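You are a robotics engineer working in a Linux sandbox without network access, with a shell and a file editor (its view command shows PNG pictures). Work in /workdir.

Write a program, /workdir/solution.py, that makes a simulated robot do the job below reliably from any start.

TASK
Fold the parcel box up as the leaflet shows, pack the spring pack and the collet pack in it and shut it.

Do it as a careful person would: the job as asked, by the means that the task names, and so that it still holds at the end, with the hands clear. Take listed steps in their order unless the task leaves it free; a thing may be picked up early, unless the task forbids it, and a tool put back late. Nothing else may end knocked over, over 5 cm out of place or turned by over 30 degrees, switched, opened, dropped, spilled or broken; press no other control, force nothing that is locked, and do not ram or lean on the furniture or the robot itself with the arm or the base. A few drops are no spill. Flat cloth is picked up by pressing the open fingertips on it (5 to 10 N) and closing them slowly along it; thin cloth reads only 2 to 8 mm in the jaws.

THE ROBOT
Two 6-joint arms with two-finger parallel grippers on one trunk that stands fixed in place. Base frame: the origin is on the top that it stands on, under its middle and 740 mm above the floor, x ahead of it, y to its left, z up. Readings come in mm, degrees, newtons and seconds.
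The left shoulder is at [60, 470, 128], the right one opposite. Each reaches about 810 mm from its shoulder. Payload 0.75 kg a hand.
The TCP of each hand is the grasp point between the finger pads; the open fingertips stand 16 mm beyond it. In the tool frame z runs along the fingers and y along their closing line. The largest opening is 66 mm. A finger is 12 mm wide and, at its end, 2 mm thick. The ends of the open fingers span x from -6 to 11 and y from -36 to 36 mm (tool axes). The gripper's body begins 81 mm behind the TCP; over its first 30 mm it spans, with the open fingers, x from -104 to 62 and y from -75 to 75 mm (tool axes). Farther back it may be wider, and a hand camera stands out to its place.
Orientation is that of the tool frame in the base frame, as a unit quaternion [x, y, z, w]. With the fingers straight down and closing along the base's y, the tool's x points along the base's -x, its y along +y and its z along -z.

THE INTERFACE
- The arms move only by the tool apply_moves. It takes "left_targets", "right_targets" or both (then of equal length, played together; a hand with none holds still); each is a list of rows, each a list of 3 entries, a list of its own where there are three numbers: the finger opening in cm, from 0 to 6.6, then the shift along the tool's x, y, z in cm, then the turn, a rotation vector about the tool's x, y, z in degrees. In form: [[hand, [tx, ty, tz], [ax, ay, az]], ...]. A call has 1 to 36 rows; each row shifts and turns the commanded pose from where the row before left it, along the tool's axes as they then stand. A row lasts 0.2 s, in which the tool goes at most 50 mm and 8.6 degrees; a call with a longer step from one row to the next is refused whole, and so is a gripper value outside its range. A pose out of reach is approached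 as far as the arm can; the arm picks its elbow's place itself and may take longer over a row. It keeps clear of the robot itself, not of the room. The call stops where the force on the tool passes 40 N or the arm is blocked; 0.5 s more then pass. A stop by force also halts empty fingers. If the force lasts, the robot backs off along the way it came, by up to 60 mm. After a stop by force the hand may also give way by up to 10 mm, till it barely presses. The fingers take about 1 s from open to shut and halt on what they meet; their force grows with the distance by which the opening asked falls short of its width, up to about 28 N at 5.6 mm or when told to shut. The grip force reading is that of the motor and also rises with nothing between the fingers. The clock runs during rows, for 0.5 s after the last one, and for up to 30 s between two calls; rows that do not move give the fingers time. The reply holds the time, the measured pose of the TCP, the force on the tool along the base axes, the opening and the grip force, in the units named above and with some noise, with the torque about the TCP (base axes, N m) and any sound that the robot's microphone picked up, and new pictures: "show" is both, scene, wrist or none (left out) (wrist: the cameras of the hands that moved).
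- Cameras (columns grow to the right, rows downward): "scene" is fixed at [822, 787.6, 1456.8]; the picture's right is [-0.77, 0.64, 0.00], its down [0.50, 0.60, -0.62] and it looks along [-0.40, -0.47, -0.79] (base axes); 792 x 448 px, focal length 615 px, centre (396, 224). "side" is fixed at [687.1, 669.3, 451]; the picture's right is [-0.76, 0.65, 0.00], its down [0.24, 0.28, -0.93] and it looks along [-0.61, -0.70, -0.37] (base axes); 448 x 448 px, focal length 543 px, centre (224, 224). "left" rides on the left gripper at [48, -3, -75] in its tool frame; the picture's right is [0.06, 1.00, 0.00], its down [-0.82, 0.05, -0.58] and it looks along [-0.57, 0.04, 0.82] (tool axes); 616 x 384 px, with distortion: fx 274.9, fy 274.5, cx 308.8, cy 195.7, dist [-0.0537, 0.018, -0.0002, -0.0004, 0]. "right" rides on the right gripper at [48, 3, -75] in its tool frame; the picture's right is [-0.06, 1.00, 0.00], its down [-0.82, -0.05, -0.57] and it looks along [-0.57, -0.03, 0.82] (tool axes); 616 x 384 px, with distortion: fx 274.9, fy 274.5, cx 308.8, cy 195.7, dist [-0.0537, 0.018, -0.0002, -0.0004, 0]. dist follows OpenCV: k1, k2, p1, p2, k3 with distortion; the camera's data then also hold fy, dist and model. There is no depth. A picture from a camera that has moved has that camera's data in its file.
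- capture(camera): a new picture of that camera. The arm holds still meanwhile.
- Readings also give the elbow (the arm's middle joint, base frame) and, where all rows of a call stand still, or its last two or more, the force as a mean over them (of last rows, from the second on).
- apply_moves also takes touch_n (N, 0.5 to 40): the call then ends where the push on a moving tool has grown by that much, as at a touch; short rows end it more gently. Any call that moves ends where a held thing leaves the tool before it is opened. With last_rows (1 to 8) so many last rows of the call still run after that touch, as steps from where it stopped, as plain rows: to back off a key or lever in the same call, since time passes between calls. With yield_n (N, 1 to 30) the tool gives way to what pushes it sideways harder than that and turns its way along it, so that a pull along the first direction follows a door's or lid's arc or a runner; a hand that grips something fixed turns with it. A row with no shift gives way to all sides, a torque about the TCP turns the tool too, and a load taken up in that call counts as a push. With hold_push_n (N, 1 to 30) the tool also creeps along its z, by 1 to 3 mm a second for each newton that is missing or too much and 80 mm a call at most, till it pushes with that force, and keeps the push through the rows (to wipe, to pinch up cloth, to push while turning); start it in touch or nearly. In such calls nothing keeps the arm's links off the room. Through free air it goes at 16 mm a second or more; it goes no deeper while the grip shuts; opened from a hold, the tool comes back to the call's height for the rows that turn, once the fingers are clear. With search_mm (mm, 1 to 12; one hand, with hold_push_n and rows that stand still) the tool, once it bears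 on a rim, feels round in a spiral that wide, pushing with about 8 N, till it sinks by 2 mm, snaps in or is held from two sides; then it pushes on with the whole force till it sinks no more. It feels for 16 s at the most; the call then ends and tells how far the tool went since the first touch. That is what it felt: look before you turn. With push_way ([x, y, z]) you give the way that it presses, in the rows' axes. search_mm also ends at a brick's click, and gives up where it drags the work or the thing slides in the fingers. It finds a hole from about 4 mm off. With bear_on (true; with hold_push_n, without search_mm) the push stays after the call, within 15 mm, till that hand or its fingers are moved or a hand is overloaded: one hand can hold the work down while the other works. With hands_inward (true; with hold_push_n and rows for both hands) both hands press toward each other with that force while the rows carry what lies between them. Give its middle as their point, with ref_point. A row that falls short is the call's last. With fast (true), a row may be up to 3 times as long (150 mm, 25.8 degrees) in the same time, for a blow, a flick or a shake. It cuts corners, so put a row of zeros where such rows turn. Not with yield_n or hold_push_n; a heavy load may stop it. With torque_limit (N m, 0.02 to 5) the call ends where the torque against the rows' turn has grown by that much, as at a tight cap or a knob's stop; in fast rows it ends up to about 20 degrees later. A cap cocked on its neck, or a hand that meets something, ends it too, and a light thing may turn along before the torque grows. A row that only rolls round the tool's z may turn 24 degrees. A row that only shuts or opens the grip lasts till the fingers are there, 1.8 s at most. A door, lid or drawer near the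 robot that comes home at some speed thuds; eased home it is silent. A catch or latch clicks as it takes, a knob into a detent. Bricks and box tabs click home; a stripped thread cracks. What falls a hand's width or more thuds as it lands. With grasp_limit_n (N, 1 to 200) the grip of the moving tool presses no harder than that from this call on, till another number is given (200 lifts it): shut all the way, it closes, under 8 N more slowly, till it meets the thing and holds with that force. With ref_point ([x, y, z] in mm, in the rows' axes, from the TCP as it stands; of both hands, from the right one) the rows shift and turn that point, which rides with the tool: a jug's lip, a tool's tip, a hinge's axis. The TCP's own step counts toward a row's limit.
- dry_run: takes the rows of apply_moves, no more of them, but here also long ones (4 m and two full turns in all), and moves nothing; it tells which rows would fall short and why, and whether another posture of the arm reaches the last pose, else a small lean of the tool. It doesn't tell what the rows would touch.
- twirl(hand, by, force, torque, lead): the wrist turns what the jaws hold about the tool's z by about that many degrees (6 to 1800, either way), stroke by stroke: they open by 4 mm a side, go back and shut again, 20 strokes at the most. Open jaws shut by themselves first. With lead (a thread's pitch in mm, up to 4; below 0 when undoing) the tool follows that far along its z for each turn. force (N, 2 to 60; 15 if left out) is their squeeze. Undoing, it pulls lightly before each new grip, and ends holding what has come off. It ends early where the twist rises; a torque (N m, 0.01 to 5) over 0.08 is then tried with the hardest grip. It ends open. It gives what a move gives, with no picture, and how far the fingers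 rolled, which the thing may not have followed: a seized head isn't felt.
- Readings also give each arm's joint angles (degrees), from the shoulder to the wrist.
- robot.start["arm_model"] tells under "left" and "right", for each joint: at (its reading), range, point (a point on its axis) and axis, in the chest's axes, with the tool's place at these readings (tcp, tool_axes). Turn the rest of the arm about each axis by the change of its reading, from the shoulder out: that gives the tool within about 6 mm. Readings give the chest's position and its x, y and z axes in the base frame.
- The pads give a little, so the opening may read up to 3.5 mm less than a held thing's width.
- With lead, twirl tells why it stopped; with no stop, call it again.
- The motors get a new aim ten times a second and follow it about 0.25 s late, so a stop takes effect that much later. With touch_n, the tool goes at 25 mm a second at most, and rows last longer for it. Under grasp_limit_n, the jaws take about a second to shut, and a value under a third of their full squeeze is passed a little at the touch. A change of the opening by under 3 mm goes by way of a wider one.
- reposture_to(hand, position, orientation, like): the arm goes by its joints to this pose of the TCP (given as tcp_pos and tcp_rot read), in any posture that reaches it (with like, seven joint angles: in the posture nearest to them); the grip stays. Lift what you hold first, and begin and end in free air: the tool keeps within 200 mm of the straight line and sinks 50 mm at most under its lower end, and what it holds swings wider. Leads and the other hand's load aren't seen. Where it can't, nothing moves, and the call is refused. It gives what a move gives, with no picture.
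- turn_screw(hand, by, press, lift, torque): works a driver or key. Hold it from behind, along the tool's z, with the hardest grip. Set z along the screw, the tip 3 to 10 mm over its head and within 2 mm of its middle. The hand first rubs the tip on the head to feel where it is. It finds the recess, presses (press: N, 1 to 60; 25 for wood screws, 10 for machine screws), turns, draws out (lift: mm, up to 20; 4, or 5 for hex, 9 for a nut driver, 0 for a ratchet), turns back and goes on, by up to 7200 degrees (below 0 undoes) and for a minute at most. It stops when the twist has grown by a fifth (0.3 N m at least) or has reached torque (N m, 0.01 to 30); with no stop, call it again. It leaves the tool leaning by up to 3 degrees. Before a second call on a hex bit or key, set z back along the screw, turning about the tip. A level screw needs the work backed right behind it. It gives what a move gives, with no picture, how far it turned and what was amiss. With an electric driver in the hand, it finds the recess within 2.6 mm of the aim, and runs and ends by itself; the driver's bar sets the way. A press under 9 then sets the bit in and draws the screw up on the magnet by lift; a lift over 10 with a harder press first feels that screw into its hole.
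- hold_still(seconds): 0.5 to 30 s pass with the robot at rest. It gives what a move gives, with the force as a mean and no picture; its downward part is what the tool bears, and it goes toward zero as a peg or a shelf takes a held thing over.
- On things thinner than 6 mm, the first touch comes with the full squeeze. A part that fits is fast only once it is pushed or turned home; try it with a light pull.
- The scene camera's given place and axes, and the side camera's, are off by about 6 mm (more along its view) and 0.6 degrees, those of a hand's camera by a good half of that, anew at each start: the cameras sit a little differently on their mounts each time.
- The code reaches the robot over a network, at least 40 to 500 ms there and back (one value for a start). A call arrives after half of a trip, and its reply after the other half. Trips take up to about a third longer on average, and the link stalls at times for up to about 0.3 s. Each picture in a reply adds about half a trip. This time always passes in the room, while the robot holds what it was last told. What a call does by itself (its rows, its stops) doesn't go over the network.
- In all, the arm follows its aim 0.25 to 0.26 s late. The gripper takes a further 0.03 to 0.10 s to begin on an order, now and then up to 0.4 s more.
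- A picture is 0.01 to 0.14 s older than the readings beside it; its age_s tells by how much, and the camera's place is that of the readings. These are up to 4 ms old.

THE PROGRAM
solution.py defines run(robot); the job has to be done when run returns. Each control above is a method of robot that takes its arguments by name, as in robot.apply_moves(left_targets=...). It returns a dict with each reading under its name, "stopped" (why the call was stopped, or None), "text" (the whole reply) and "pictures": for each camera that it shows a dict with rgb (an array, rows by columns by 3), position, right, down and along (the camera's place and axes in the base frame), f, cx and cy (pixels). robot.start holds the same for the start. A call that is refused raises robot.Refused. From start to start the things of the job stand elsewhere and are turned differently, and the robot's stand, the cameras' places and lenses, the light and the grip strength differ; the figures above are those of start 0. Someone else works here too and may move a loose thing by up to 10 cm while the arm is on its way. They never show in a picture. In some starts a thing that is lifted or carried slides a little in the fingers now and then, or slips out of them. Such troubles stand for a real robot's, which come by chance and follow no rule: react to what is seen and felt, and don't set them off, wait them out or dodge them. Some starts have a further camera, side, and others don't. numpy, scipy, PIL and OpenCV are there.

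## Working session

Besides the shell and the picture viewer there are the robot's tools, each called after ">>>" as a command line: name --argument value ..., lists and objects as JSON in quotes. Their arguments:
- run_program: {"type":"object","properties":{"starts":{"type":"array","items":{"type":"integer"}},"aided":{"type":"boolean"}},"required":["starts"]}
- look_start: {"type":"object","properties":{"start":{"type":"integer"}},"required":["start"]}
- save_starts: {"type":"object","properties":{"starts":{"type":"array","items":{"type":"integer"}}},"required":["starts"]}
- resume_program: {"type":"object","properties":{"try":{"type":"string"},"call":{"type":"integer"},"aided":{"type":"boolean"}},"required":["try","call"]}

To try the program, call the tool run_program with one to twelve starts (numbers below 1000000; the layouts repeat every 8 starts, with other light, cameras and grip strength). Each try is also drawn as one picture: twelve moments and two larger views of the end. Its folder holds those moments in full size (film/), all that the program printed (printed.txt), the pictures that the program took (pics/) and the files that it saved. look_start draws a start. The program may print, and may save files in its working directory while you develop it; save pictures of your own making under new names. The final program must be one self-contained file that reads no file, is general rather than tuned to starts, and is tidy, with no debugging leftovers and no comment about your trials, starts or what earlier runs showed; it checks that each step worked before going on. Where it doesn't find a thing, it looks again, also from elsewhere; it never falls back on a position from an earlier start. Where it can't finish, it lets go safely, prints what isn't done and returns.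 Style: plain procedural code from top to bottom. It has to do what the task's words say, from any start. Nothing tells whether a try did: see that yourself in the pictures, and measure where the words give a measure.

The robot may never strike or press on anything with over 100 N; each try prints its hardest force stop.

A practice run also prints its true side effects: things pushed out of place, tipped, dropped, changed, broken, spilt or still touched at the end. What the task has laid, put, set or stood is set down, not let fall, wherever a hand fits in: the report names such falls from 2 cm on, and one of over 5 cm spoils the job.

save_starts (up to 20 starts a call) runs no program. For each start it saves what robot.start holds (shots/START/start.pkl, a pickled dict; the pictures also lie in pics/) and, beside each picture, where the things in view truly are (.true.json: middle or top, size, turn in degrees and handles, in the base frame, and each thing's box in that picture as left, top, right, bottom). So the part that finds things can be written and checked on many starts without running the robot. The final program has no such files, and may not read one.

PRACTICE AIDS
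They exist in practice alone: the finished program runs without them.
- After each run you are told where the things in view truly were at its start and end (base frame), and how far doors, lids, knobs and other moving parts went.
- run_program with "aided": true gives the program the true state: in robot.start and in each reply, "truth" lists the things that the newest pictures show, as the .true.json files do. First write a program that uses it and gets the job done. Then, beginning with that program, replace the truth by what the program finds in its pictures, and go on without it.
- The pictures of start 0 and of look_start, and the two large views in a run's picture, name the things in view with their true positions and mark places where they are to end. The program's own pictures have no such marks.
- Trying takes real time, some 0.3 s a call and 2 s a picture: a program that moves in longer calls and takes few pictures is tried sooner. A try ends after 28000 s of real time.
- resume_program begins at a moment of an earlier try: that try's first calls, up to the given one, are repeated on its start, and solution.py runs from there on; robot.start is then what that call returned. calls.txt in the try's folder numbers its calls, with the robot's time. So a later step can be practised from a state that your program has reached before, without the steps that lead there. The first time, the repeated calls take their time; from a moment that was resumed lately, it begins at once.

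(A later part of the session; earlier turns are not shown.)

>>> resume_program --try "063_start69" --call 333 --aided true

```text
start 69: the program ran to its end; ended at 1190 s after 120 calls; force stops 0; side effects: none; picture: runs/071_start69/film.png
truly, at the start (base frame, mm): parcel box middle [212.0, 14.0, 2.0], turned -169.0 degrees; spring pack middle [4.0, 331.0, 9.0], turned 149.0 degrees; parcel box inside top [212.0, 12.0, 3.0], turned -169.0 degrees; collet pack middle [189.0, 345.0, 9.0], turned -164.0 degrees; parcel box lid flap middle [280.0, -334.0, 2.0], turned to 0.0 degrees (shut 90.0, open 0.0); parcel box left front ear middle [304.0, 157.0, 2.0], turned to -0.0 degrees (shut 90.0, open 0.0); parcel box left lid wing middle [364.0, -206.0, 2.0], turned to 0.0 degrees (shut 90.0, open 0.0); parcel box inner wall middle [177.0, 193.0, 2.0], turned to -0.0 degrees (shut 90.0, open 0.0); parcel box lid middle [258.0, -223.0, 2.0], turned to 0.0 degrees (shut 90.0, open 0.0); parcel box wall top middle [182.0, 164.0, 2.0], turned to -0.0 degrees (shut 90.0, open 0.0); parcel box front wall middle [188.0, 135.0, 2.0], turned to -0.0 degrees (shut 90.0, open 0.0); parcel box right lid wing middle [153.0, -247.0, 2.0], turned to 0.0 degrees (shut 90.0, open 0.0); parcel box left side middle [328.0, 36.0, 2.0], turned to 0.0 degrees (shut 90.0, open 0.0); parcel box left back ear middle [351.0, -84.0, 2.0], turned to 0.0 degrees (shut 90.0, open 0.0); parcel box right front ear middle [72.0, 111.0, 2.0], turned to -0.0 degrees (shut 90.0, open 0.0); parcel box back wall middle [235.0, -107.0, 2.0], turned to -0.0 degrees (shut 90.0, open 0.0)
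truly, at the end (base frame, mm): parcel box middle [233.0, 64.0, 2.0], turned -179.0 degrees; spring pack middle [233.0, 30.0, 12.0], turned -178.0 degrees; parcel box inside top [233.0, 62.0, 3.0], turned -179.0 degrees; collet pack middle [232.0, 96.0, 12.0], turned -179.0 degrees; parcel box wall top middle [232.0, 158.0, 55.0], turned to 86.7 degrees (shut 90.0, open 0.0); parcel box left lid wing middle [335.0, -175.0, 35.0], turned to 54.2 degrees (shut 90.0, open 0.0); parcel box lid middle [236.0, -176.0, 18.0], turned to 10.3 degrees (shut 90.0, open 0.0); parcel box front wall middle [232.0, 161.0, 28.0], turned to 89.6 degrees (shut 90.0, open 0.0); parcel box inner wall middle [232.0, 154.0, 29.0], turned to 92.5 degrees (shut 90.0, open 0.0); parcel box left back ear middle [298.0, -37.0, 29.0], turned to 73.2 degrees (shut 90.0, open 0.0); parcel box left front ear middle [295.0, 158.0, 29.0], turned to 89.6 degrees (shut 90.0, open 0.0); parcel box lid flap middle [237.0, -272.0, 55.0], turned to 63.0 degrees (shut 90.0, open 0.0); parcel box right front ear middle [170.0, 157.0, 29.0], turned to 89.6 degrees (shut 90.0, open 0.0); parcel box back wall middle [235.0, -59.0, 2.0], turned to 0.0 degrees (shut 90.0, open 0.0); parcel box right lid wing middle [137.0, -177.0, 35.0], turned to 54.1 degrees (shut 90.0, open 0.0); parcel box right back ear middle [170.0, -38.0, 29.0], turned to 72.9 degrees (shut 90.0, open 0.0)
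truly, parts that move: parcel box lid flap turns from 90 (shut) to 0 (open) degrees: 0 at the start, 0 to 76.5 on the way, 63 at the end; parcel box left front ear turns from 90 (shut) to 0 (open) degrees: -0 at the start, -0 to 89.9 on the way, 89.6 at the end; parcel box left lid wing turns from 90 (shut) to 0 (open) degrees: 0 at the start, 0 to 95.8 on the way, 54.2 at the end; parcel box inner wall turns from 90 (shut) to 0 (open) degrees: -0 at the start, -0 to 97.1 on the way, 92.5 at the end; parcel box lid turns from 90 (shut) to 0 (open) degrees: 0 at the start, -1.2 to 73.4 on the way, 10.3 at the end; parcel box wall top turns from 90 (shut) to 0 (open) degrees: -0 at the start, -0 to 86.7 on the way, 86.7 at the end; parcel box front wall turns from 90 (shut) to 0 (open) degrees: -0 at the start, -0 to 90.2 on the way, 89.6 at the end; parcel box right lid wing turns from 90 (shut) to 0 (open) degrees: 0 at the start, 0 to 99.2 on the way, 54.1 at the end
```

```bash
cd /workdir; cat runs/071_start69/story.txt; ls runs/071_start69
```

```text
[2] t=879 look q0.51 [229.1  62.4] err[0.3 0.5 0. ] moved[ 0.1 -1.9 -0.1] | back=25 e++=90 e+-=82 e-+=90 e--=82 flap=61 front=90 inner=96 top=83 w+=54 w-=54
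-- trial {}
  beside   [ 1.1 -2.3 -0.1] t0 back=90 lid=23 w+=54 w-=54 [-123  124    6] [116 149  30] [ 59 149  -2]
  half     [ 2.1 -0.3  4.4] t0 back=90 lid=22 w+=63 w-=84 [-98 124  16] [103 145  25] [ 43 148  -3]
  squeezed [-5.4  0.8  5.5] t0 back=90 lid=22 w+=95 w-=99 [-87 124  16] [ 87 144  25] [ 27 147  -2]
  opened   [-5.1  5.   5.8] t0 back=90 lid=20 w+=55 w-=54 [-143  176   62] [119 136  24] [ 59 140  -3]
[25] t=939 look q0.42 [226.4 117.7] err[-0.2  0.5 -0.1] moved[-3.6 54.7  3. ] back:51/43 lid:3/12 w+:55/54 w-:56/54 | back=43 e+-=86 e--=86 lid=12
-- trial {'err': (4, 0, 2)}
[32] t=966 look q0.18 [226.6  65.1] err[-0.1  0.2 -0.1] moved[ 0.7 -1.2 -0.1] | back=57 lid=16
[35] t=970 look q0.57 [226.4  64.7] err[-0.3 -0.1 -0.3] moved[ 0.7 -1.2 -0.1] base:0 front:90/90 top:84/85 inner:95/95 back:55/53 lid:13/15 flap:59/56 s+:89/89 w+:54/54 e++:89 e+-:82/87 s-:89/89 w-:56/54 e-+:89 e--:82/87 | back=53
  beside   [-3.8 -1.7 -1.7] t0 back=90 lid=24 w+=54 w-=54 [-117  122    3] [121 151  31] [ 64 150  -3]
  half     [1.9 1.5 2.2] t0 back=89 lid=23 w+=64 w-=82 [-98 123  12] [104 146  27] [ 45 147  -2]
  squeezed [-5.2  5.7  4.1] t0 back=88 lid=23 w+=96 w-=97 [-88 124  13] [ 86 144  25] [ 27 146  -3]
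  opened   [-5.1  9.9  4.2] t0 back=87 lid=22 w+=55 w-=54 [-145  173   57] [120 136  25] [ 60 140  -3]
[58] t=1029 look q0.56 [227.  123.4] err[-0.2  0.6  0.2] moved[ 0.4 58.1  3.8] back:41/41 lid:13/13 w+:55/54 w-:55/54 | back=41 e+-=85 e--=85 lid=13
-- trial {'err': (-4, 4, -2)}
[65] t=1051 look q0.14 [233.7  69.5] err[-0.1  0.8  0.2] moved[7.9 2.6 2.6] | back=4 e+-=73 e--=73 lid=73
[68] t=1055 look q0.49 [234.2  69.3] err[-0.3  0.4  0.2] moved[8.5 2.9 2.7] base:0 front:90/90 top:84/86 inner:95/94 back:15/10 lid:27/34 flap:61/57 s+:89 w+:53/54 e++:89/90 e+-:82/73 s-:89 w-:52/54 e-+:89/90 e--:82/73 | back=10 lid=34
[75] t=1076 look q0.46 [228.1  64.9] err[-0.1  0.3 -0.3] moved[ 2.2 -1.4  0.9] |
  beside   [ 4.3 -5.5  2. ] t0 back=10 lid=44 w+=54 w-=54 [-129   57  185] [112  54 210] [ 53  81 196]
  half     [ 4.2 -5.7  2.1] t0 back=10 lid=44 w+=54 w-=54 [-97  57 185] [ 95  51 212] [ 37  78 197]
  squeezed [ 4.2 -5.7  2.1] t0 back=10 lid=44 w+=54 w-=54 [-87  58 186] [ 66  49 215] [  8  77 200]
  opened   [ 4.2 -5.7  2. ] t0 back=12 lid=44 w+=54 w-=54 [-154   57  248] [112  55 206] [ 54  81 191]
[98] t=1135 look q0.46 [227.7  63.4] err[-0.5  0.5 -0.3] moved[ 0.1 -2.   0.3] back:28/0 lid:28/12 w+:53/54 w-:69/54 | back=0 flap=53 lid=12
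-- trial {'err': (0, -5, 3), 'stop': False}
  beside   [ 0.5  3.  -2.9] t0 back=0 lid=12 w+=54 w-=54 [-121  -61  182] [117 -99 203] [ 61 -65 209]
  half     [ 0.5  3.  -2.9] t0 back=0 lid=12 w+=54 w-=54 [-90 -62 181] [ 100 -102  202] [ 44 -67 208]
  squeezed [ 0.5  3.  -2.9] t0 back=0 lid=10 w+=54 w-=54 [-80 -69 179] [  70 -111  199] [ 15 -75 207]
  lowered  [ 0.5  3.  -2.9] t0 back=0 lid=10 w+=54 w-=54 [ -85 -137  136] [  64 -180  129] [   8 -156  154]
   lag 0.9976409053261648
[120] t=1190 look q0.44 [228.   61.9] err[ 0.1  0.4 -0.1] moved[ 0.3  3.2 -2.9] back:28/0 lid:28/10 w+:60/54 w-:71/54 | flap=63
calls.txt
film
film.png
log.pkl
pics
printed.txt
solution.py
story.txt
```

```bash
cd /workdir; cat dev/d_steps.py
```

```text
# ---- Folding the box ----

def toward(h):
    """The way from the box toward this hand's shoulder."""
    return np.array([0, 1.0 if h == S['F'] else -1.0, 0])


def tilted(way, degrees):
    """The upward direction, tilted toward way."""
    return np.sin(np.radians(degrees)) * np.asarray(way, float) + np.cos(np.radians(degrees)) * UP


def raised(T, height):
    return mat(T[:3, 3] + height * UP, T[:3, :3])


def holding_pose(h, a, b, lean):
    """The pose in which a hand holds the card down at (a, b), leaning toward its shoulder."""
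    return tool([a, b, 3], -tilted(toward(h), lean), toward(h), (8, 0, 16))


def rest_pose(h):
    return tool(toward(h) * 190 + [20, 0, 170], -tilted(toward(h), 10), toward(h))


def hover(**poses):
    """Go through free air to where a step begins."""
    hands = [S[role] for role in poses]
    move({S[role]: [pose] for role, pose in poses.items()}, joints=True, rest=2)
    for h in hands:
        if apart(true_pose(h), goal(h))[0] > 6:
            print('ASTRAY', h, apart(true_pose(h), goal(h)))  # DEBUG
            doubt(h)
        learn(h)


def hold_down(h, T, force=22):
    """Lower the fingertips to pose T and press down there."""
    move({h: [(raised(T, 12), None)]}, free=[h])
    move({h: [(T, None), (pressed(h, T, -force * UP), None)]}, step=8)


def lift_off(h, T):
    move({h: [(T, None), (raised(T, 90), None)]})


def check_grip(h, least, most):
    """Make sure that a hand's opening fits what it should be holding."""
    if not least <= S['last'][h + '_grip_width'] <= most:
        raise Mishap(f"the {h} hand's grip reads {S['last'][h + '_grip_width']} mm")


def on_panel(name, folds, along, r, face=0):
    """A point r from a panel's crease, and the panel's outward direction, with the creases at these angles."""
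    _, point, out, _ = PANELS[name]
    P, out = panel_pose(name, {**S['folds'], **folds}), np.array([*out, 0.0])
    return at(P, np.array([*point, 1.5 + 1.5 * face]) + along * np.abs(out[[1, 0, 2]]) + r * out), P[:3, :3] @ out


def flap_grasp(name, folds, along, x, r=22, slant=0):
    """The grasp over the free edge of a panel, reaching to r from its crease."""
    p, way = on_panel(name, folds, along, r)
    return tool(p, -way - slant * np.array(x), x, (3, 0, 16))


def edge_finger(h, name, along, x, angle, r, lean, gap=66, force=0):
    """The pose and opening that put the outer fingertip under a flap, r from its crease, bearing on it with this force."""
    out = np.array([*PANELS[name][2], 0.0])
    tip = 3, np.sign(np.cross(-UP, x) @ out) * gap / 2, 16
    T = tool(on_panel(name, {name: angle}, along, r, -1)[0], -tilted(out, lean), x, tip)
    return pressed(h, T, force * tilted(-out, angle), tip), gap


def bend_over(h, name, along, x, r, start, most):
    """Pinch a flap that stands between the fingers and bend it far over, so that it stays up."""
    move({h: [(flap_grasp(name, {name: start}, along, x, r), grip) for grip in (14, 0)]}, step=6, rest=3)
    check_grip(h, 0.8, 12)
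    other = HANDS[h == HANDS[0]]
    move({other: [(true_pose(other), 0), (true_pose(other) @ mat([0, 0, -90]), 0), (rest_pose(other), 66)]})
    move({h: [(flap_grasp(name, {name: t}, along, x, r), 0) for t in [*range(start, most, 10), *range(most, 79, -10)]]}, step=6)
    move({h: [(None, 40)]}, rest=3)
    move({h: [(raised(goal(h), 80), None)]})


def seat_in_slit(s):
    """Take a back ear by its two edges: one fingertip against its outer edge, the other in the slit beside it."""
    h = S['K']
    for gap in (46.4, 45.6, 47.2, 44.8):
        tip = 3, np.sign(np.cross(-UP, toward(h))[0]) * s * gap / 2, 16

        def finger(lean, out=0, z=0, down=0, push=0):
            T = tool([s * (142.4 + out), -103, z], -tilted([s, 0, 0], lean), toward(h), tip)
            return pressed(h, T, [-s * push, 0, -down]), gap

        def height():
            return at(true_pose(h), np.multiply(tip, [1, np.linalg.det(S['box'][:3, :3]), 1]))[2]

        move({h: [finger(5, 5, 30), finger(5, 5, 10)]}, free=[h], rest=2)
        move({h: [finger(5, 5, 0, 5), finger(5, 5, 0, 5), finger(5, 0, 0, 5, 13)]}, step=5)
        bench = height()
        print('   set', gap, round(bench, 1), S['last'][h + '_grip_width'])  # DEBUG
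        move({h: [finger(2, 0, 0, 6, 8), finger(-0.5, 0, 0, 14, 4)]}, step=5, rest=2)
        print('   seat', round(height(), 1), S['last'][h + '_grip_width'])  # DEBUG
        if height() < 2.5 + 0.4 * bench:
            move({h: [(finger(0, 0, 0, 7)[0], 0)]}, rest=3)
            if 42 < S['last'][h + '_grip_width'] < 50:
                return
        move({h: [finger(0, 0, 0), finger(0, 1, 12)]}, step=5)
    raise Mishap('the finger does not find the slit beside the ear')


def fold_side(s):
    """Prise a side wall off the bench by its back ear, sweep it up and bend it over."""
    h, other, name = S['K'], S['F'], ('side', s)

    def pinch(angle, out=0, z=0):
        P = panel_pose(name, {name: angle})
        return tool(at(P, [s * (118.5 + out), -103, z]), -P[:3, 2], toward(h), (3, 0, 16))

    def finger(*place):
        return edge_finger(h, name, -72, toward(h), *place)

    hold = holding_pose(other, max(0, 155 - S['box'][0, 3]), 3, 50)
    hover(K=(pinch(0, 0, 90), 60), F=(hold @ mat([0, 0, -90]), 0))
    hold_down(other, hold, 20)
    if S['folds'][name] < 14:
        seat_in_slit(s)
        move({h: [(pinch(t), 0) for t in range(0, 41, 4)]}, step=3)
        edge('prised', h, name, -103, 53.1, 0)  # DEBUG
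        check_grip(h, 42, 50)
        move({h: [(pinch(18), 0), (pinch(18, 2, 1), 52), (pinch(18, 3, 22), 52)]}, step=3)
    else:
        move({h: [finger(50, 90, 0)]})
    move({h: [finger(35, 66, 0), finger(14, 62, 8)]}, step=8, free=[h])
    move({h: [finger(3, 59, 14), finger(3, 59, 14), finger(4, 43, 14)]}, step=5)
    edge('under', h, name, -72, 53.1, np.sign(np.cross(-UP, toward(h))[0]) * s)  # DEBUG
    move({h: [finger(t, 43 - t / 10, 14 - t / 20, 66 - t / 2, min(7, t / 3)) for t in range(10, 81, 10)]}, step=6)
    edge('swept', h, name, -72, 53.1, 0)  # DEBUG
    bend_over(h, name, -72, toward(h), 22, 80, 140)


def side_grasp(s, angle, height=0):
    """The grasp on a standing side wall, slanted toward the lid hand."""
    return raised(flap_grasp(('side', s), {('side', s): angle}, -42, toward(S['K']), 24, 0.62), height)


def take_side(s):
    h = S['K']
    hover(K=(side_grasp(s, 86, 80), 48))
    move({h: [(side_grasp(s, 86, 38), 48)]}, free=[h])
    move({h: [(side_grasp(s, 86), 48), (side_grasp(s, 86), 0)]}, step=12, rest=4)
    check_grip(h, 0.8, 6)


def release_side(s):
    move({S['K']: [(side_grasp(s, 86), 0), (side_grasp(s, 86), 40)]}, step=10, rest=3)
    move({S['K']: [(side_grasp(s, 86, 80), 40)]})


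def crease_top():
    """Tip the blank to get a finger under the inner wall, and fold that over while the front wall is held down."""
    h, other, x = S['F'], S['K'], np.array([-1.0, 0, 0])

    def finger(*place):
        return edge_finger(h, 'top', -10, x, *place)

    hold = holding_pose(other, -10, 117, 50)
    hover(F=(raised(finger(2, 70, 45)[0], 90), 66))
    move({h: [finger(5, 70, 45)]}, free=[h])
    take_side(-1)
    move({other: [(side_grasp(-1, 86, 40), 0)]}, step=10, rest=2)
    snap('tipped')
    move({h: [finger(6.5, 48, 45), finger(3, 47, 45)]}, step=6)
    release_side(-1)
    edge('propped', h, 'top', -10, 58.4, 1)  # DEBUG
    hover(K=(hold @ mat([0, 0, -90]), 0))
    hold_down(other, hold)
    edge('held', h, 'top', -10, 58.4, 1)  # DEBUG
    move({h: [finger(t, min(47, 58 - t * 0.3), 45 - t * 0.32, 66 - t * 0.6, t / 11) for t in np.linspace(8, 66, 8)]}, step=5)
    edge('swept', h, 'top', -10, 58.4, 1)  # DEBUG
    bend_over(h, 'top', -10, x, 27, 66, 140)


def slide_blank(to):
    """Slide the blank along the bench with both hands pressed on it."""
    def holds():
        return {S['F']: holding_pose(S['F'], 0, 20, 12), S['K']: holding_pose(S['K'], 0, -225, 12)}

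    hover(**{role: (raised(holds()[S[role]], 90), 40) for role in 'FK'})
    move({h: [(raised(T, 12), 40)] for h, T in holds().items()}, free=HANDS)
    move({h: [(T, 40), (pressed(h, T, -12 * UP), 40)] for h, T in holds().items()}, step=8)
    S['box'], drag = blend(S['box'], to, 1.12), {h: np.zeros(3) for h in HANDS}
    for _ in range(3):
        move({h: [(mat(drag[h]) @ pressed(h, T, -12 * UP), 40)] for h, T in holds().items()}, step=10, turn=2, rest=2)
        drag = {h: drag[h] + (T - true_pose(h))[:3, 3] * [1, 1, 0] for h, T in holds().items()}
    snap('slid')
    move({h: [(raised(T, 5), 40)] for h, T in holds().items()}, step=4)
    move({h: [(raised(T, 90), 40)] for h, T in holds().items()})
    S['box'] = to


def fold_ear(s, e):
    """Pinch an ear from above and bend it far inward, while the other hand holds the blank down."""
    name, (role, helper) = ('ear', s, e), 'FK'[::e]
    h, other = S[role], S[helper]

    def grasp(angle, lift=0, out=0):
        P = panel_pose(name, {('side', s): 85, name: angle})
        return tool(at(P, [s * (121 + lift), e * 127, 1.5 - out]), P[:3, :3] @ [-s, 0, 0], P[:3, :3] @ [0, e, 0], (3, 0, 16))

    hold, start = holding_pose(other, 0, -175 * e, 10), S['folds'][name]
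    hover(**{role: (grasp(start, 80, 5), 48), helper: (raised(hold, 90), 50)})
    hold_down(other, hold, 15)
    move({h: [(grasp(start, 0, 5), 48), (grasp(start), 0)]}, step=12, rest=5)
    check_grip(h, 0.8, 6)
    move({h: [(grasp(t), 0) for t in [*np.linspace(start, 144, 19), *range(134, 69, -8)]]}, turn=8)
    move({h: [(grasp(70), 24), (grasp(70), 24), (grasp(70, 80), 24)]})
    lift_off(other, hold)


def raise_front():
    """Get a fingertip under the front wall and push it up past upright."""
    h, other, out = S['F'], S['K'], np.array([0, 1.0, 0])

    def finger(p, lean):
        return tool(p, -tilted(out, lean), [-1, 0, 0], (3, 33, 16)), 66

    def push(angle):
        return finger(on_panel('front', dict(front=angle), 0, 44, -1)[0], 42 + angle / 8)

    hold = holding_pose(other, 0, -45, 30)
    hover(F=finger([0, 215, 90], 42), K=(raised(hold, 90), 0))
    hold_down(other, hold)
    move({h: [finger([0, 210, 45], 42), finger([0, 175, 9], 42), finger([0, 163, 4], 42)]}, step=12, free=[h])
    move({h: [push(t) for t in range(5, 101, 5)]}, step=6)
    snap('pushed')
    move({h: [push(t) for t in range(90, 39, -10)] + [finger([0, 160, 40], 45), finger([0, 170, 110], 40)]}, step=10)
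    lift_off(other, hold)


def two_tips(outer, inner, a=0, x=-1):
    """The pose and opening that put the fingertips at these places (b, z), across the front wall."""
    d = np.subtract(outer, inner)
    return tool([a, *np.add(outer, inner) / 2], [0, d[1], -d[0]], [x, 0, 0], (3, 0, 16)), np.linalg.norm(d) - 2


def front_pinch(lean=0):
    """The grasp from above across the double front wall."""
    return tool([0, 93, 14], -tilted([0, 1, 0], lean), [-1, 0, 0], (3, 0, 16))


def stand_side(s):
    """Turn a side wall upright, so that its ear springs in under the front wall's top."""
    take_side(s)
    move({S['K']: [(side_grasp(s, t), 0) for t in (90, 100)]}, turn=3, rest=4)
    snap('side'); where(S['K'])
    release_side(s)


def roll_front():
    """Stand the front wall up, roll the inner wall over the ears and rock it till its tabs click into their slots."""
    h, other = S['F'], S['K']
    front, top = S['folds']['front'], S['folds']['top'] + S['folds']['inner']

    def roof(front, top, above=0, force=0):
        inner, slope = at(panel_pose('top', dict(front=front, top=top)), [0, 197.6, 0])[1:], np.radians(max(135, front + top))
        T, gap = two_tips(inner - 44 * np.array([np.cos(slope), np.sin(slope)]), inner)
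        return pressed(h, T @ mat([0, 0, -above]), -force * tilted([0, 1, 0], 90 - front), (3, 22, 16)), gap

    def straddle(outer, angle):
        T, gap = two_tips(outer, on_panel('inner', dict(front=90, top=90, inner=angle), 0, 42, -1)[0][1:])
        return pressed(h, T, -6 * tilted([0, 1, 0], angle)), gap

    hold, S['clicks'] = holding_pose(other, 0, -70, 34), 0
    hover(F=roof(front, top, 50), K=(raised(hold, 90), 0))
    hold_down(other, hold)
    move({h: [roof(front, top, 10)]}, free=[h])
    move({h: [roof(front + t * (84 - front), top + t * (91 - top), 0, 4 + 16 * t * t) for t in np.linspace(0, 1, 9)]}, step=5, turn=3)
    snap('roof')
    mock_folds(front=90, top=85)  # DEBUG
    move({other: [(hold, 0), (raised(hold, 110), 0)]})
    for s in (-1, 1):
        stand_side(s)
    hover(K=(raised(hold, 90), 0))
    hold_down(other, hold)
    snap('held')
    move({h: [straddle((98, 60), 4), straddle((109, 58), 6), straddle((108, 36), 6), straddle((101, 16), 8)]}, step=5, turn=4)
    snap('astride')
    move({h: [straddle((99, 15), angle) for angle in (20, 35, 50, 65)]}, step=4, turn=3, rest=2)
    snap('rolled')
    move({h: [(front_pinch(), None)]}, step=2, turn=3, rest=2)
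    move({h: [(None, 0)]}, rest=6)
    snap('pinched'); where(h)
    rock_home()
    lift_off(other, hold)


def rock_home():
    """Rock the pinched front wall till its tabs have clicked into their slots, and let it go."""
    h = S['F']
    for lean in (10, 12, 14):
        if S['clicks'] < 2:
            move({h: [(front_pinch(t), 0) for t in (lean, lean, lean, 1 - lean)]}, turn=2, rest=3)
            snap(f'rock{lean}'); where(h)
    move({h: [(front_pinch(), 0)]}, turn=2)
    release_front()


def lock_tabs():
    """If the tabs have not been heard to click, pinch the front wall anew and rock it again."""
    if S['clicks'] < 2:
        hold = holding_pose(S['K'], 0, -70, 34)
        hover(K=(raised(hold, 90), 0))
        hold_down(S['K'], hold)
        pinch_front()
        rock_home()
        lift_off(S['K'], hold)
    if S['clicks'] < 2:
        raise Mishap('they have not clicked')
```

View /workdir/runs/071_start69/film.png

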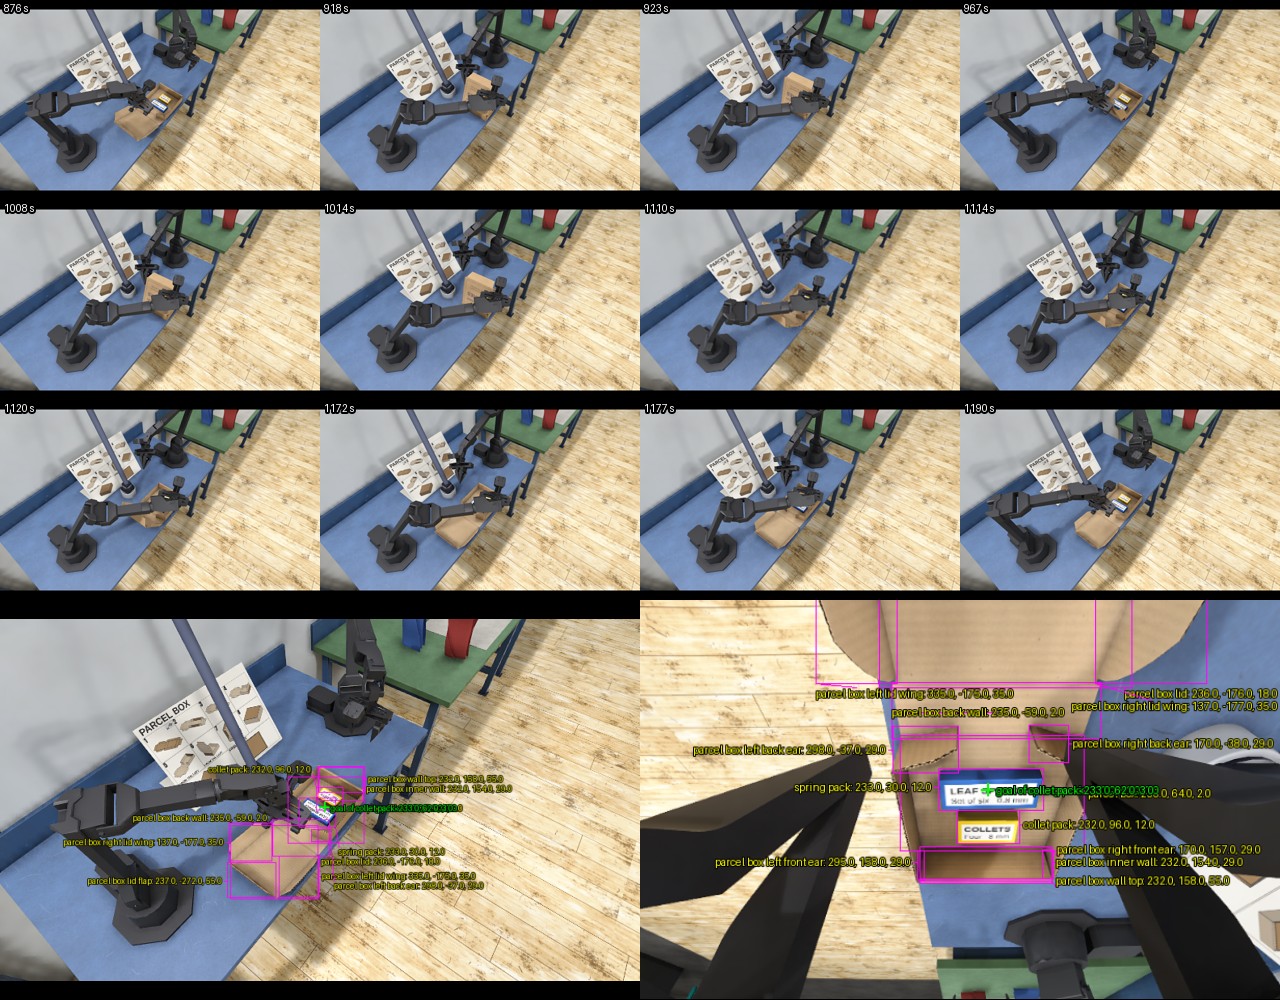

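```bash
cd /workdir
grep -n "^def \|^[A-Z_]* = " dev/c_see.py; sed -n '/^def search_box/,/^def calibrate/p' dev/c_see.py | head -120; sed -n '/^def locate/,/^def /p' dev/c_see.py
```

```text
5:def make_rims():
23:SURE = 0.45  # the support from which a fit of the box needs no further search
24:CHART = np.array([160, 390])  # the box's middle on the map
28:def all_panels(box, folds):
32:def pixel(image, uv, outside=0):
39:def given_pose(picture):
43:def warmth(rgb):
48:def camera_traits(pictures):
56:def make_view(picture, T, gain, free):
63:def project(view, T, points):
71:def depth_along(poses, eye, ways):
79:def rim_points(poses, panel, local):
83:def outline(view, T, poses, rims=RIMS):
100:def find_edges(view, uv, normal, width):
116:def support(views, box, folds, width=2.5):
126:def shifted(box, a, b, turn):
130:def search_box(views, box, folds, reach, turns, margin):
149:def fit_edges(views, box, folds, loose, slack, widths, used=RIMS):
184:def hangs_on(name, creases):
189:def fit_state(views, box, guess, creases):
207:def locate(views, box, guesses, creases):
221:def camera_pose(h, q):
225:def calibrate(shots, box):
261:def correct_arm(h, off, stand, mount):
268:def from_base(points):
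273:def search_pack(view, name, centre, reach, cell, floor):
def search_box(views, box, folds, reach, turns, margin):
    """The place near box where most of its outline has card inside and bench outside, and how much of it does."""
    grid = np.arange(-reach, reach + 1, margin)
    shifts = np.stack(np.meshgrid(grid, grid, [0]), -1).reshape(-1, 1, 3)
    best = -1e9, box
    for turn in np.radians(turns):
        B, score = shifted(box, 0, 0, turn), 0
        poses = all_panels(B, folds)
        for view in views:
            panel, local, _, normal, clear = outline({**view, 'free': view['free'] | True}, view['T'], poses, RIMS[::3])
            points, normal = rim_points(poses, panel, local)[clear], normal[clear]
            uv = project(view, view['T'], points + shifts)
            step = normal * (margin * view['f'][0] / np.linalg.norm(points - view['T'][:3, 3], axis=1))[:, None]
            score = score + ((pixel(view['card'], uv - step) & pixel(view['bench'], uv + step)) - pixel(view['bench'], uv - step)).sum(1)
        if score.max() > best[0]:
            best = score.max(), mat(shifts[score.argmax(), 0]) @ B
    return best


def fit_edges(views, box, folds, loose, slack, widths, used=RIMS):
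    """Fit the box's place, the loose creases (name: degrees) and the cameras (slack: mm, degrees) to the edges in the views."""
    names = [n for n in loose if n in PANELS]
    spread = np.r_[np.array(loose.get('box', (0, 0)))[[0, 0, 1]] * [1, 1, np.pi / 180], [loose[n] for n in names],
                   np.tile(np.repeat([slack[0], np.radians(slack[1])], 3), len(views))]

    def state(x):
        x = x * spread
        return (shifted(box, *x[:3]), {**folds, **{n: folds[n] + d for n, d in zip(names, x[3:])}},
                [v['T'] @ mat(c[:3], rotm(c[3:])) for v, c in zip(views, x[3 + len(names):].reshape(-1, 6))])

    def offsets(x):
        B, angles, cameras = state(x)
        poses = all_panels(B, angles)
        return np.concatenate([((project(v, T, rim_points(poses, panel, local)) - uv) * normal).sum(1)
                               for v, T, (panel, local, uv, normal, _) in zip(views, cameras, rims)])

    x, unit_steps = np.zeros(len(spread)), np.eye(len(spread))
    for width in widths:
        B, angles, cameras = state(x)
        rims = [outline(v, T, all_panels(B, angles), used) for v, T in zip(views, cameras)]
        edges = [find_edges(v, uv, normal, width) for v, (_, _, uv, normal, _) in zip(views, rims) if len(uv)]
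        shift, sure = np.concatenate(edges + [np.zeros((2, 0))], 1)
        J = np.column_stack([offsets(x + 0.01 * e) / 0.01 for e in unit_steps])
        step, noise = np.zeros(len(x)), max(0.7, width / 4)
        for scale in (3, 2, 1, 1):
            weight = sure / (1 + ((J @ step - shift) / noise / scale) ** 2) ** 2 / (2 * noise) ** 2
            H = J.T @ (J * weight[:, None]) + unit_steps
            step = np.linalg.solve(H, J.T @ (weight * shift) - x)
        x += step
    B, angles, cameras = state(x)
    return dict(box=B, folds=angles, cameras=cameras, cover=np.linalg.inv(H) * np.outer(spread, spread),
                seen=sure[np.abs(J @ step - shift) < 1.2].sum(), expected=len(sure))


def hangs_on(name, creases):
    """Whether a panel moves with any of these creases."""
    return name is not None and (name in creases or hangs_on(PANELS[name][0], creases))


def fit_state(views, box, guess, creases):
    """The box's place and these creases' angles, sought from a guess: how well the views bear them out, and both.

    A free crease springs back to under 75 degrees. One that is guessed to be held further over keeps its angle, save the lid's."""
    folds, free = guess, [name for name in PANELS if name in creases and (guess[name] < 75 or name == 'lid')]
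    firm = RIMS[~np.array([hangs_on(name, free) for name in PANELS])[RIMS[:, 0].astype(int)]]
    box = fit_edges(views, box, folds, {'box': (10, 3)}, (0.3, 0.06), (12, 8, 5, 3), firm if len(firm) > 200 else RIMS)['box']
    for span in (90, 16)[:len(free) + 1]:
        for name in free:
            angles = [guess[name], folds[name], *(a for a in range(0, 73, 4) if abs(a - folds[name]) <= span)]
            folds = max(({**folds, name: a} for a in angles),
                        key=lambda f: support(views, box, f, 3)[0] - min(abs(f[name] - guess[name]) / 3, 9))
        fit = fit_edges(views, box, folds, {'box': (5, 2), **dict.fromkeys(free, 5)}, (0.5, 0.1), (4, 3, 2))
        box, folds = fit['box'], {**folds, **{name: np.clip(fit['folds'][name], -3, 95 if name == 'lid' else 74) for name in free}}
    score, points = support(views, box, folds)
    return score / max(points, 150), box, folds


def locate(views, box, guesses, creases):
    """The best fit from any of these guesses at the folds: at first near the box's last place, then far and wide."""
    def best():
        return fits[np.argmax([fit[0] + 0.03 * (i % len(guesses) == 0) for i, fit in enumerate(fits)])]

    fits = [fit_state(views, box, folds, creases) for folds in guesses]
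    if best()[0] < SURE:
        fits += [fit_state(views, search_box(views, box, folds, 130, range(-24, 25, 3), 7)[1], folds, creases) for folds in guesses]
    for shift in ((6, 0), (-6, 0), (0, 6), (0, -6)):
        if best()[0] < SURE:
            fits += [fit_state(views, shifted(best()[1], *shift, 0), folds, creases) for folds in guesses]
    return best()


def camera_pose(h, q):
    return fk(S[h], q + S[h]['off'])[0] @ S[h]['mount']


def calibrate(shots, box):
def locate(views, box, guesses, creases):
    """The best fit from any of these guesses at the folds: at first near the box's last place, then far and wide."""
    def best():
        return fits[np.argmax([fit[0] + 0.03 * (i % len(guesses) == 0) for i, fit in enumerate(fits)])]

    fits = [fit_state(views, box, folds, creases) for folds in guesses]
    if best()[0] < SURE:
        fits += [fit_state(views, search_box(views, box, folds, 130, range(-24, 25, 3), 7)[1], folds, creases) for folds in guesses]
    for shift in ((6, 0), (-6, 0), (0, 6), (0, -6)):
        if best()[0] < SURE:
            fits += [fit_state(views, shifted(best()[1], *shift, 0), folds, creases) for folds in guesses]
    return best()


def camera_pose(h, q):
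```

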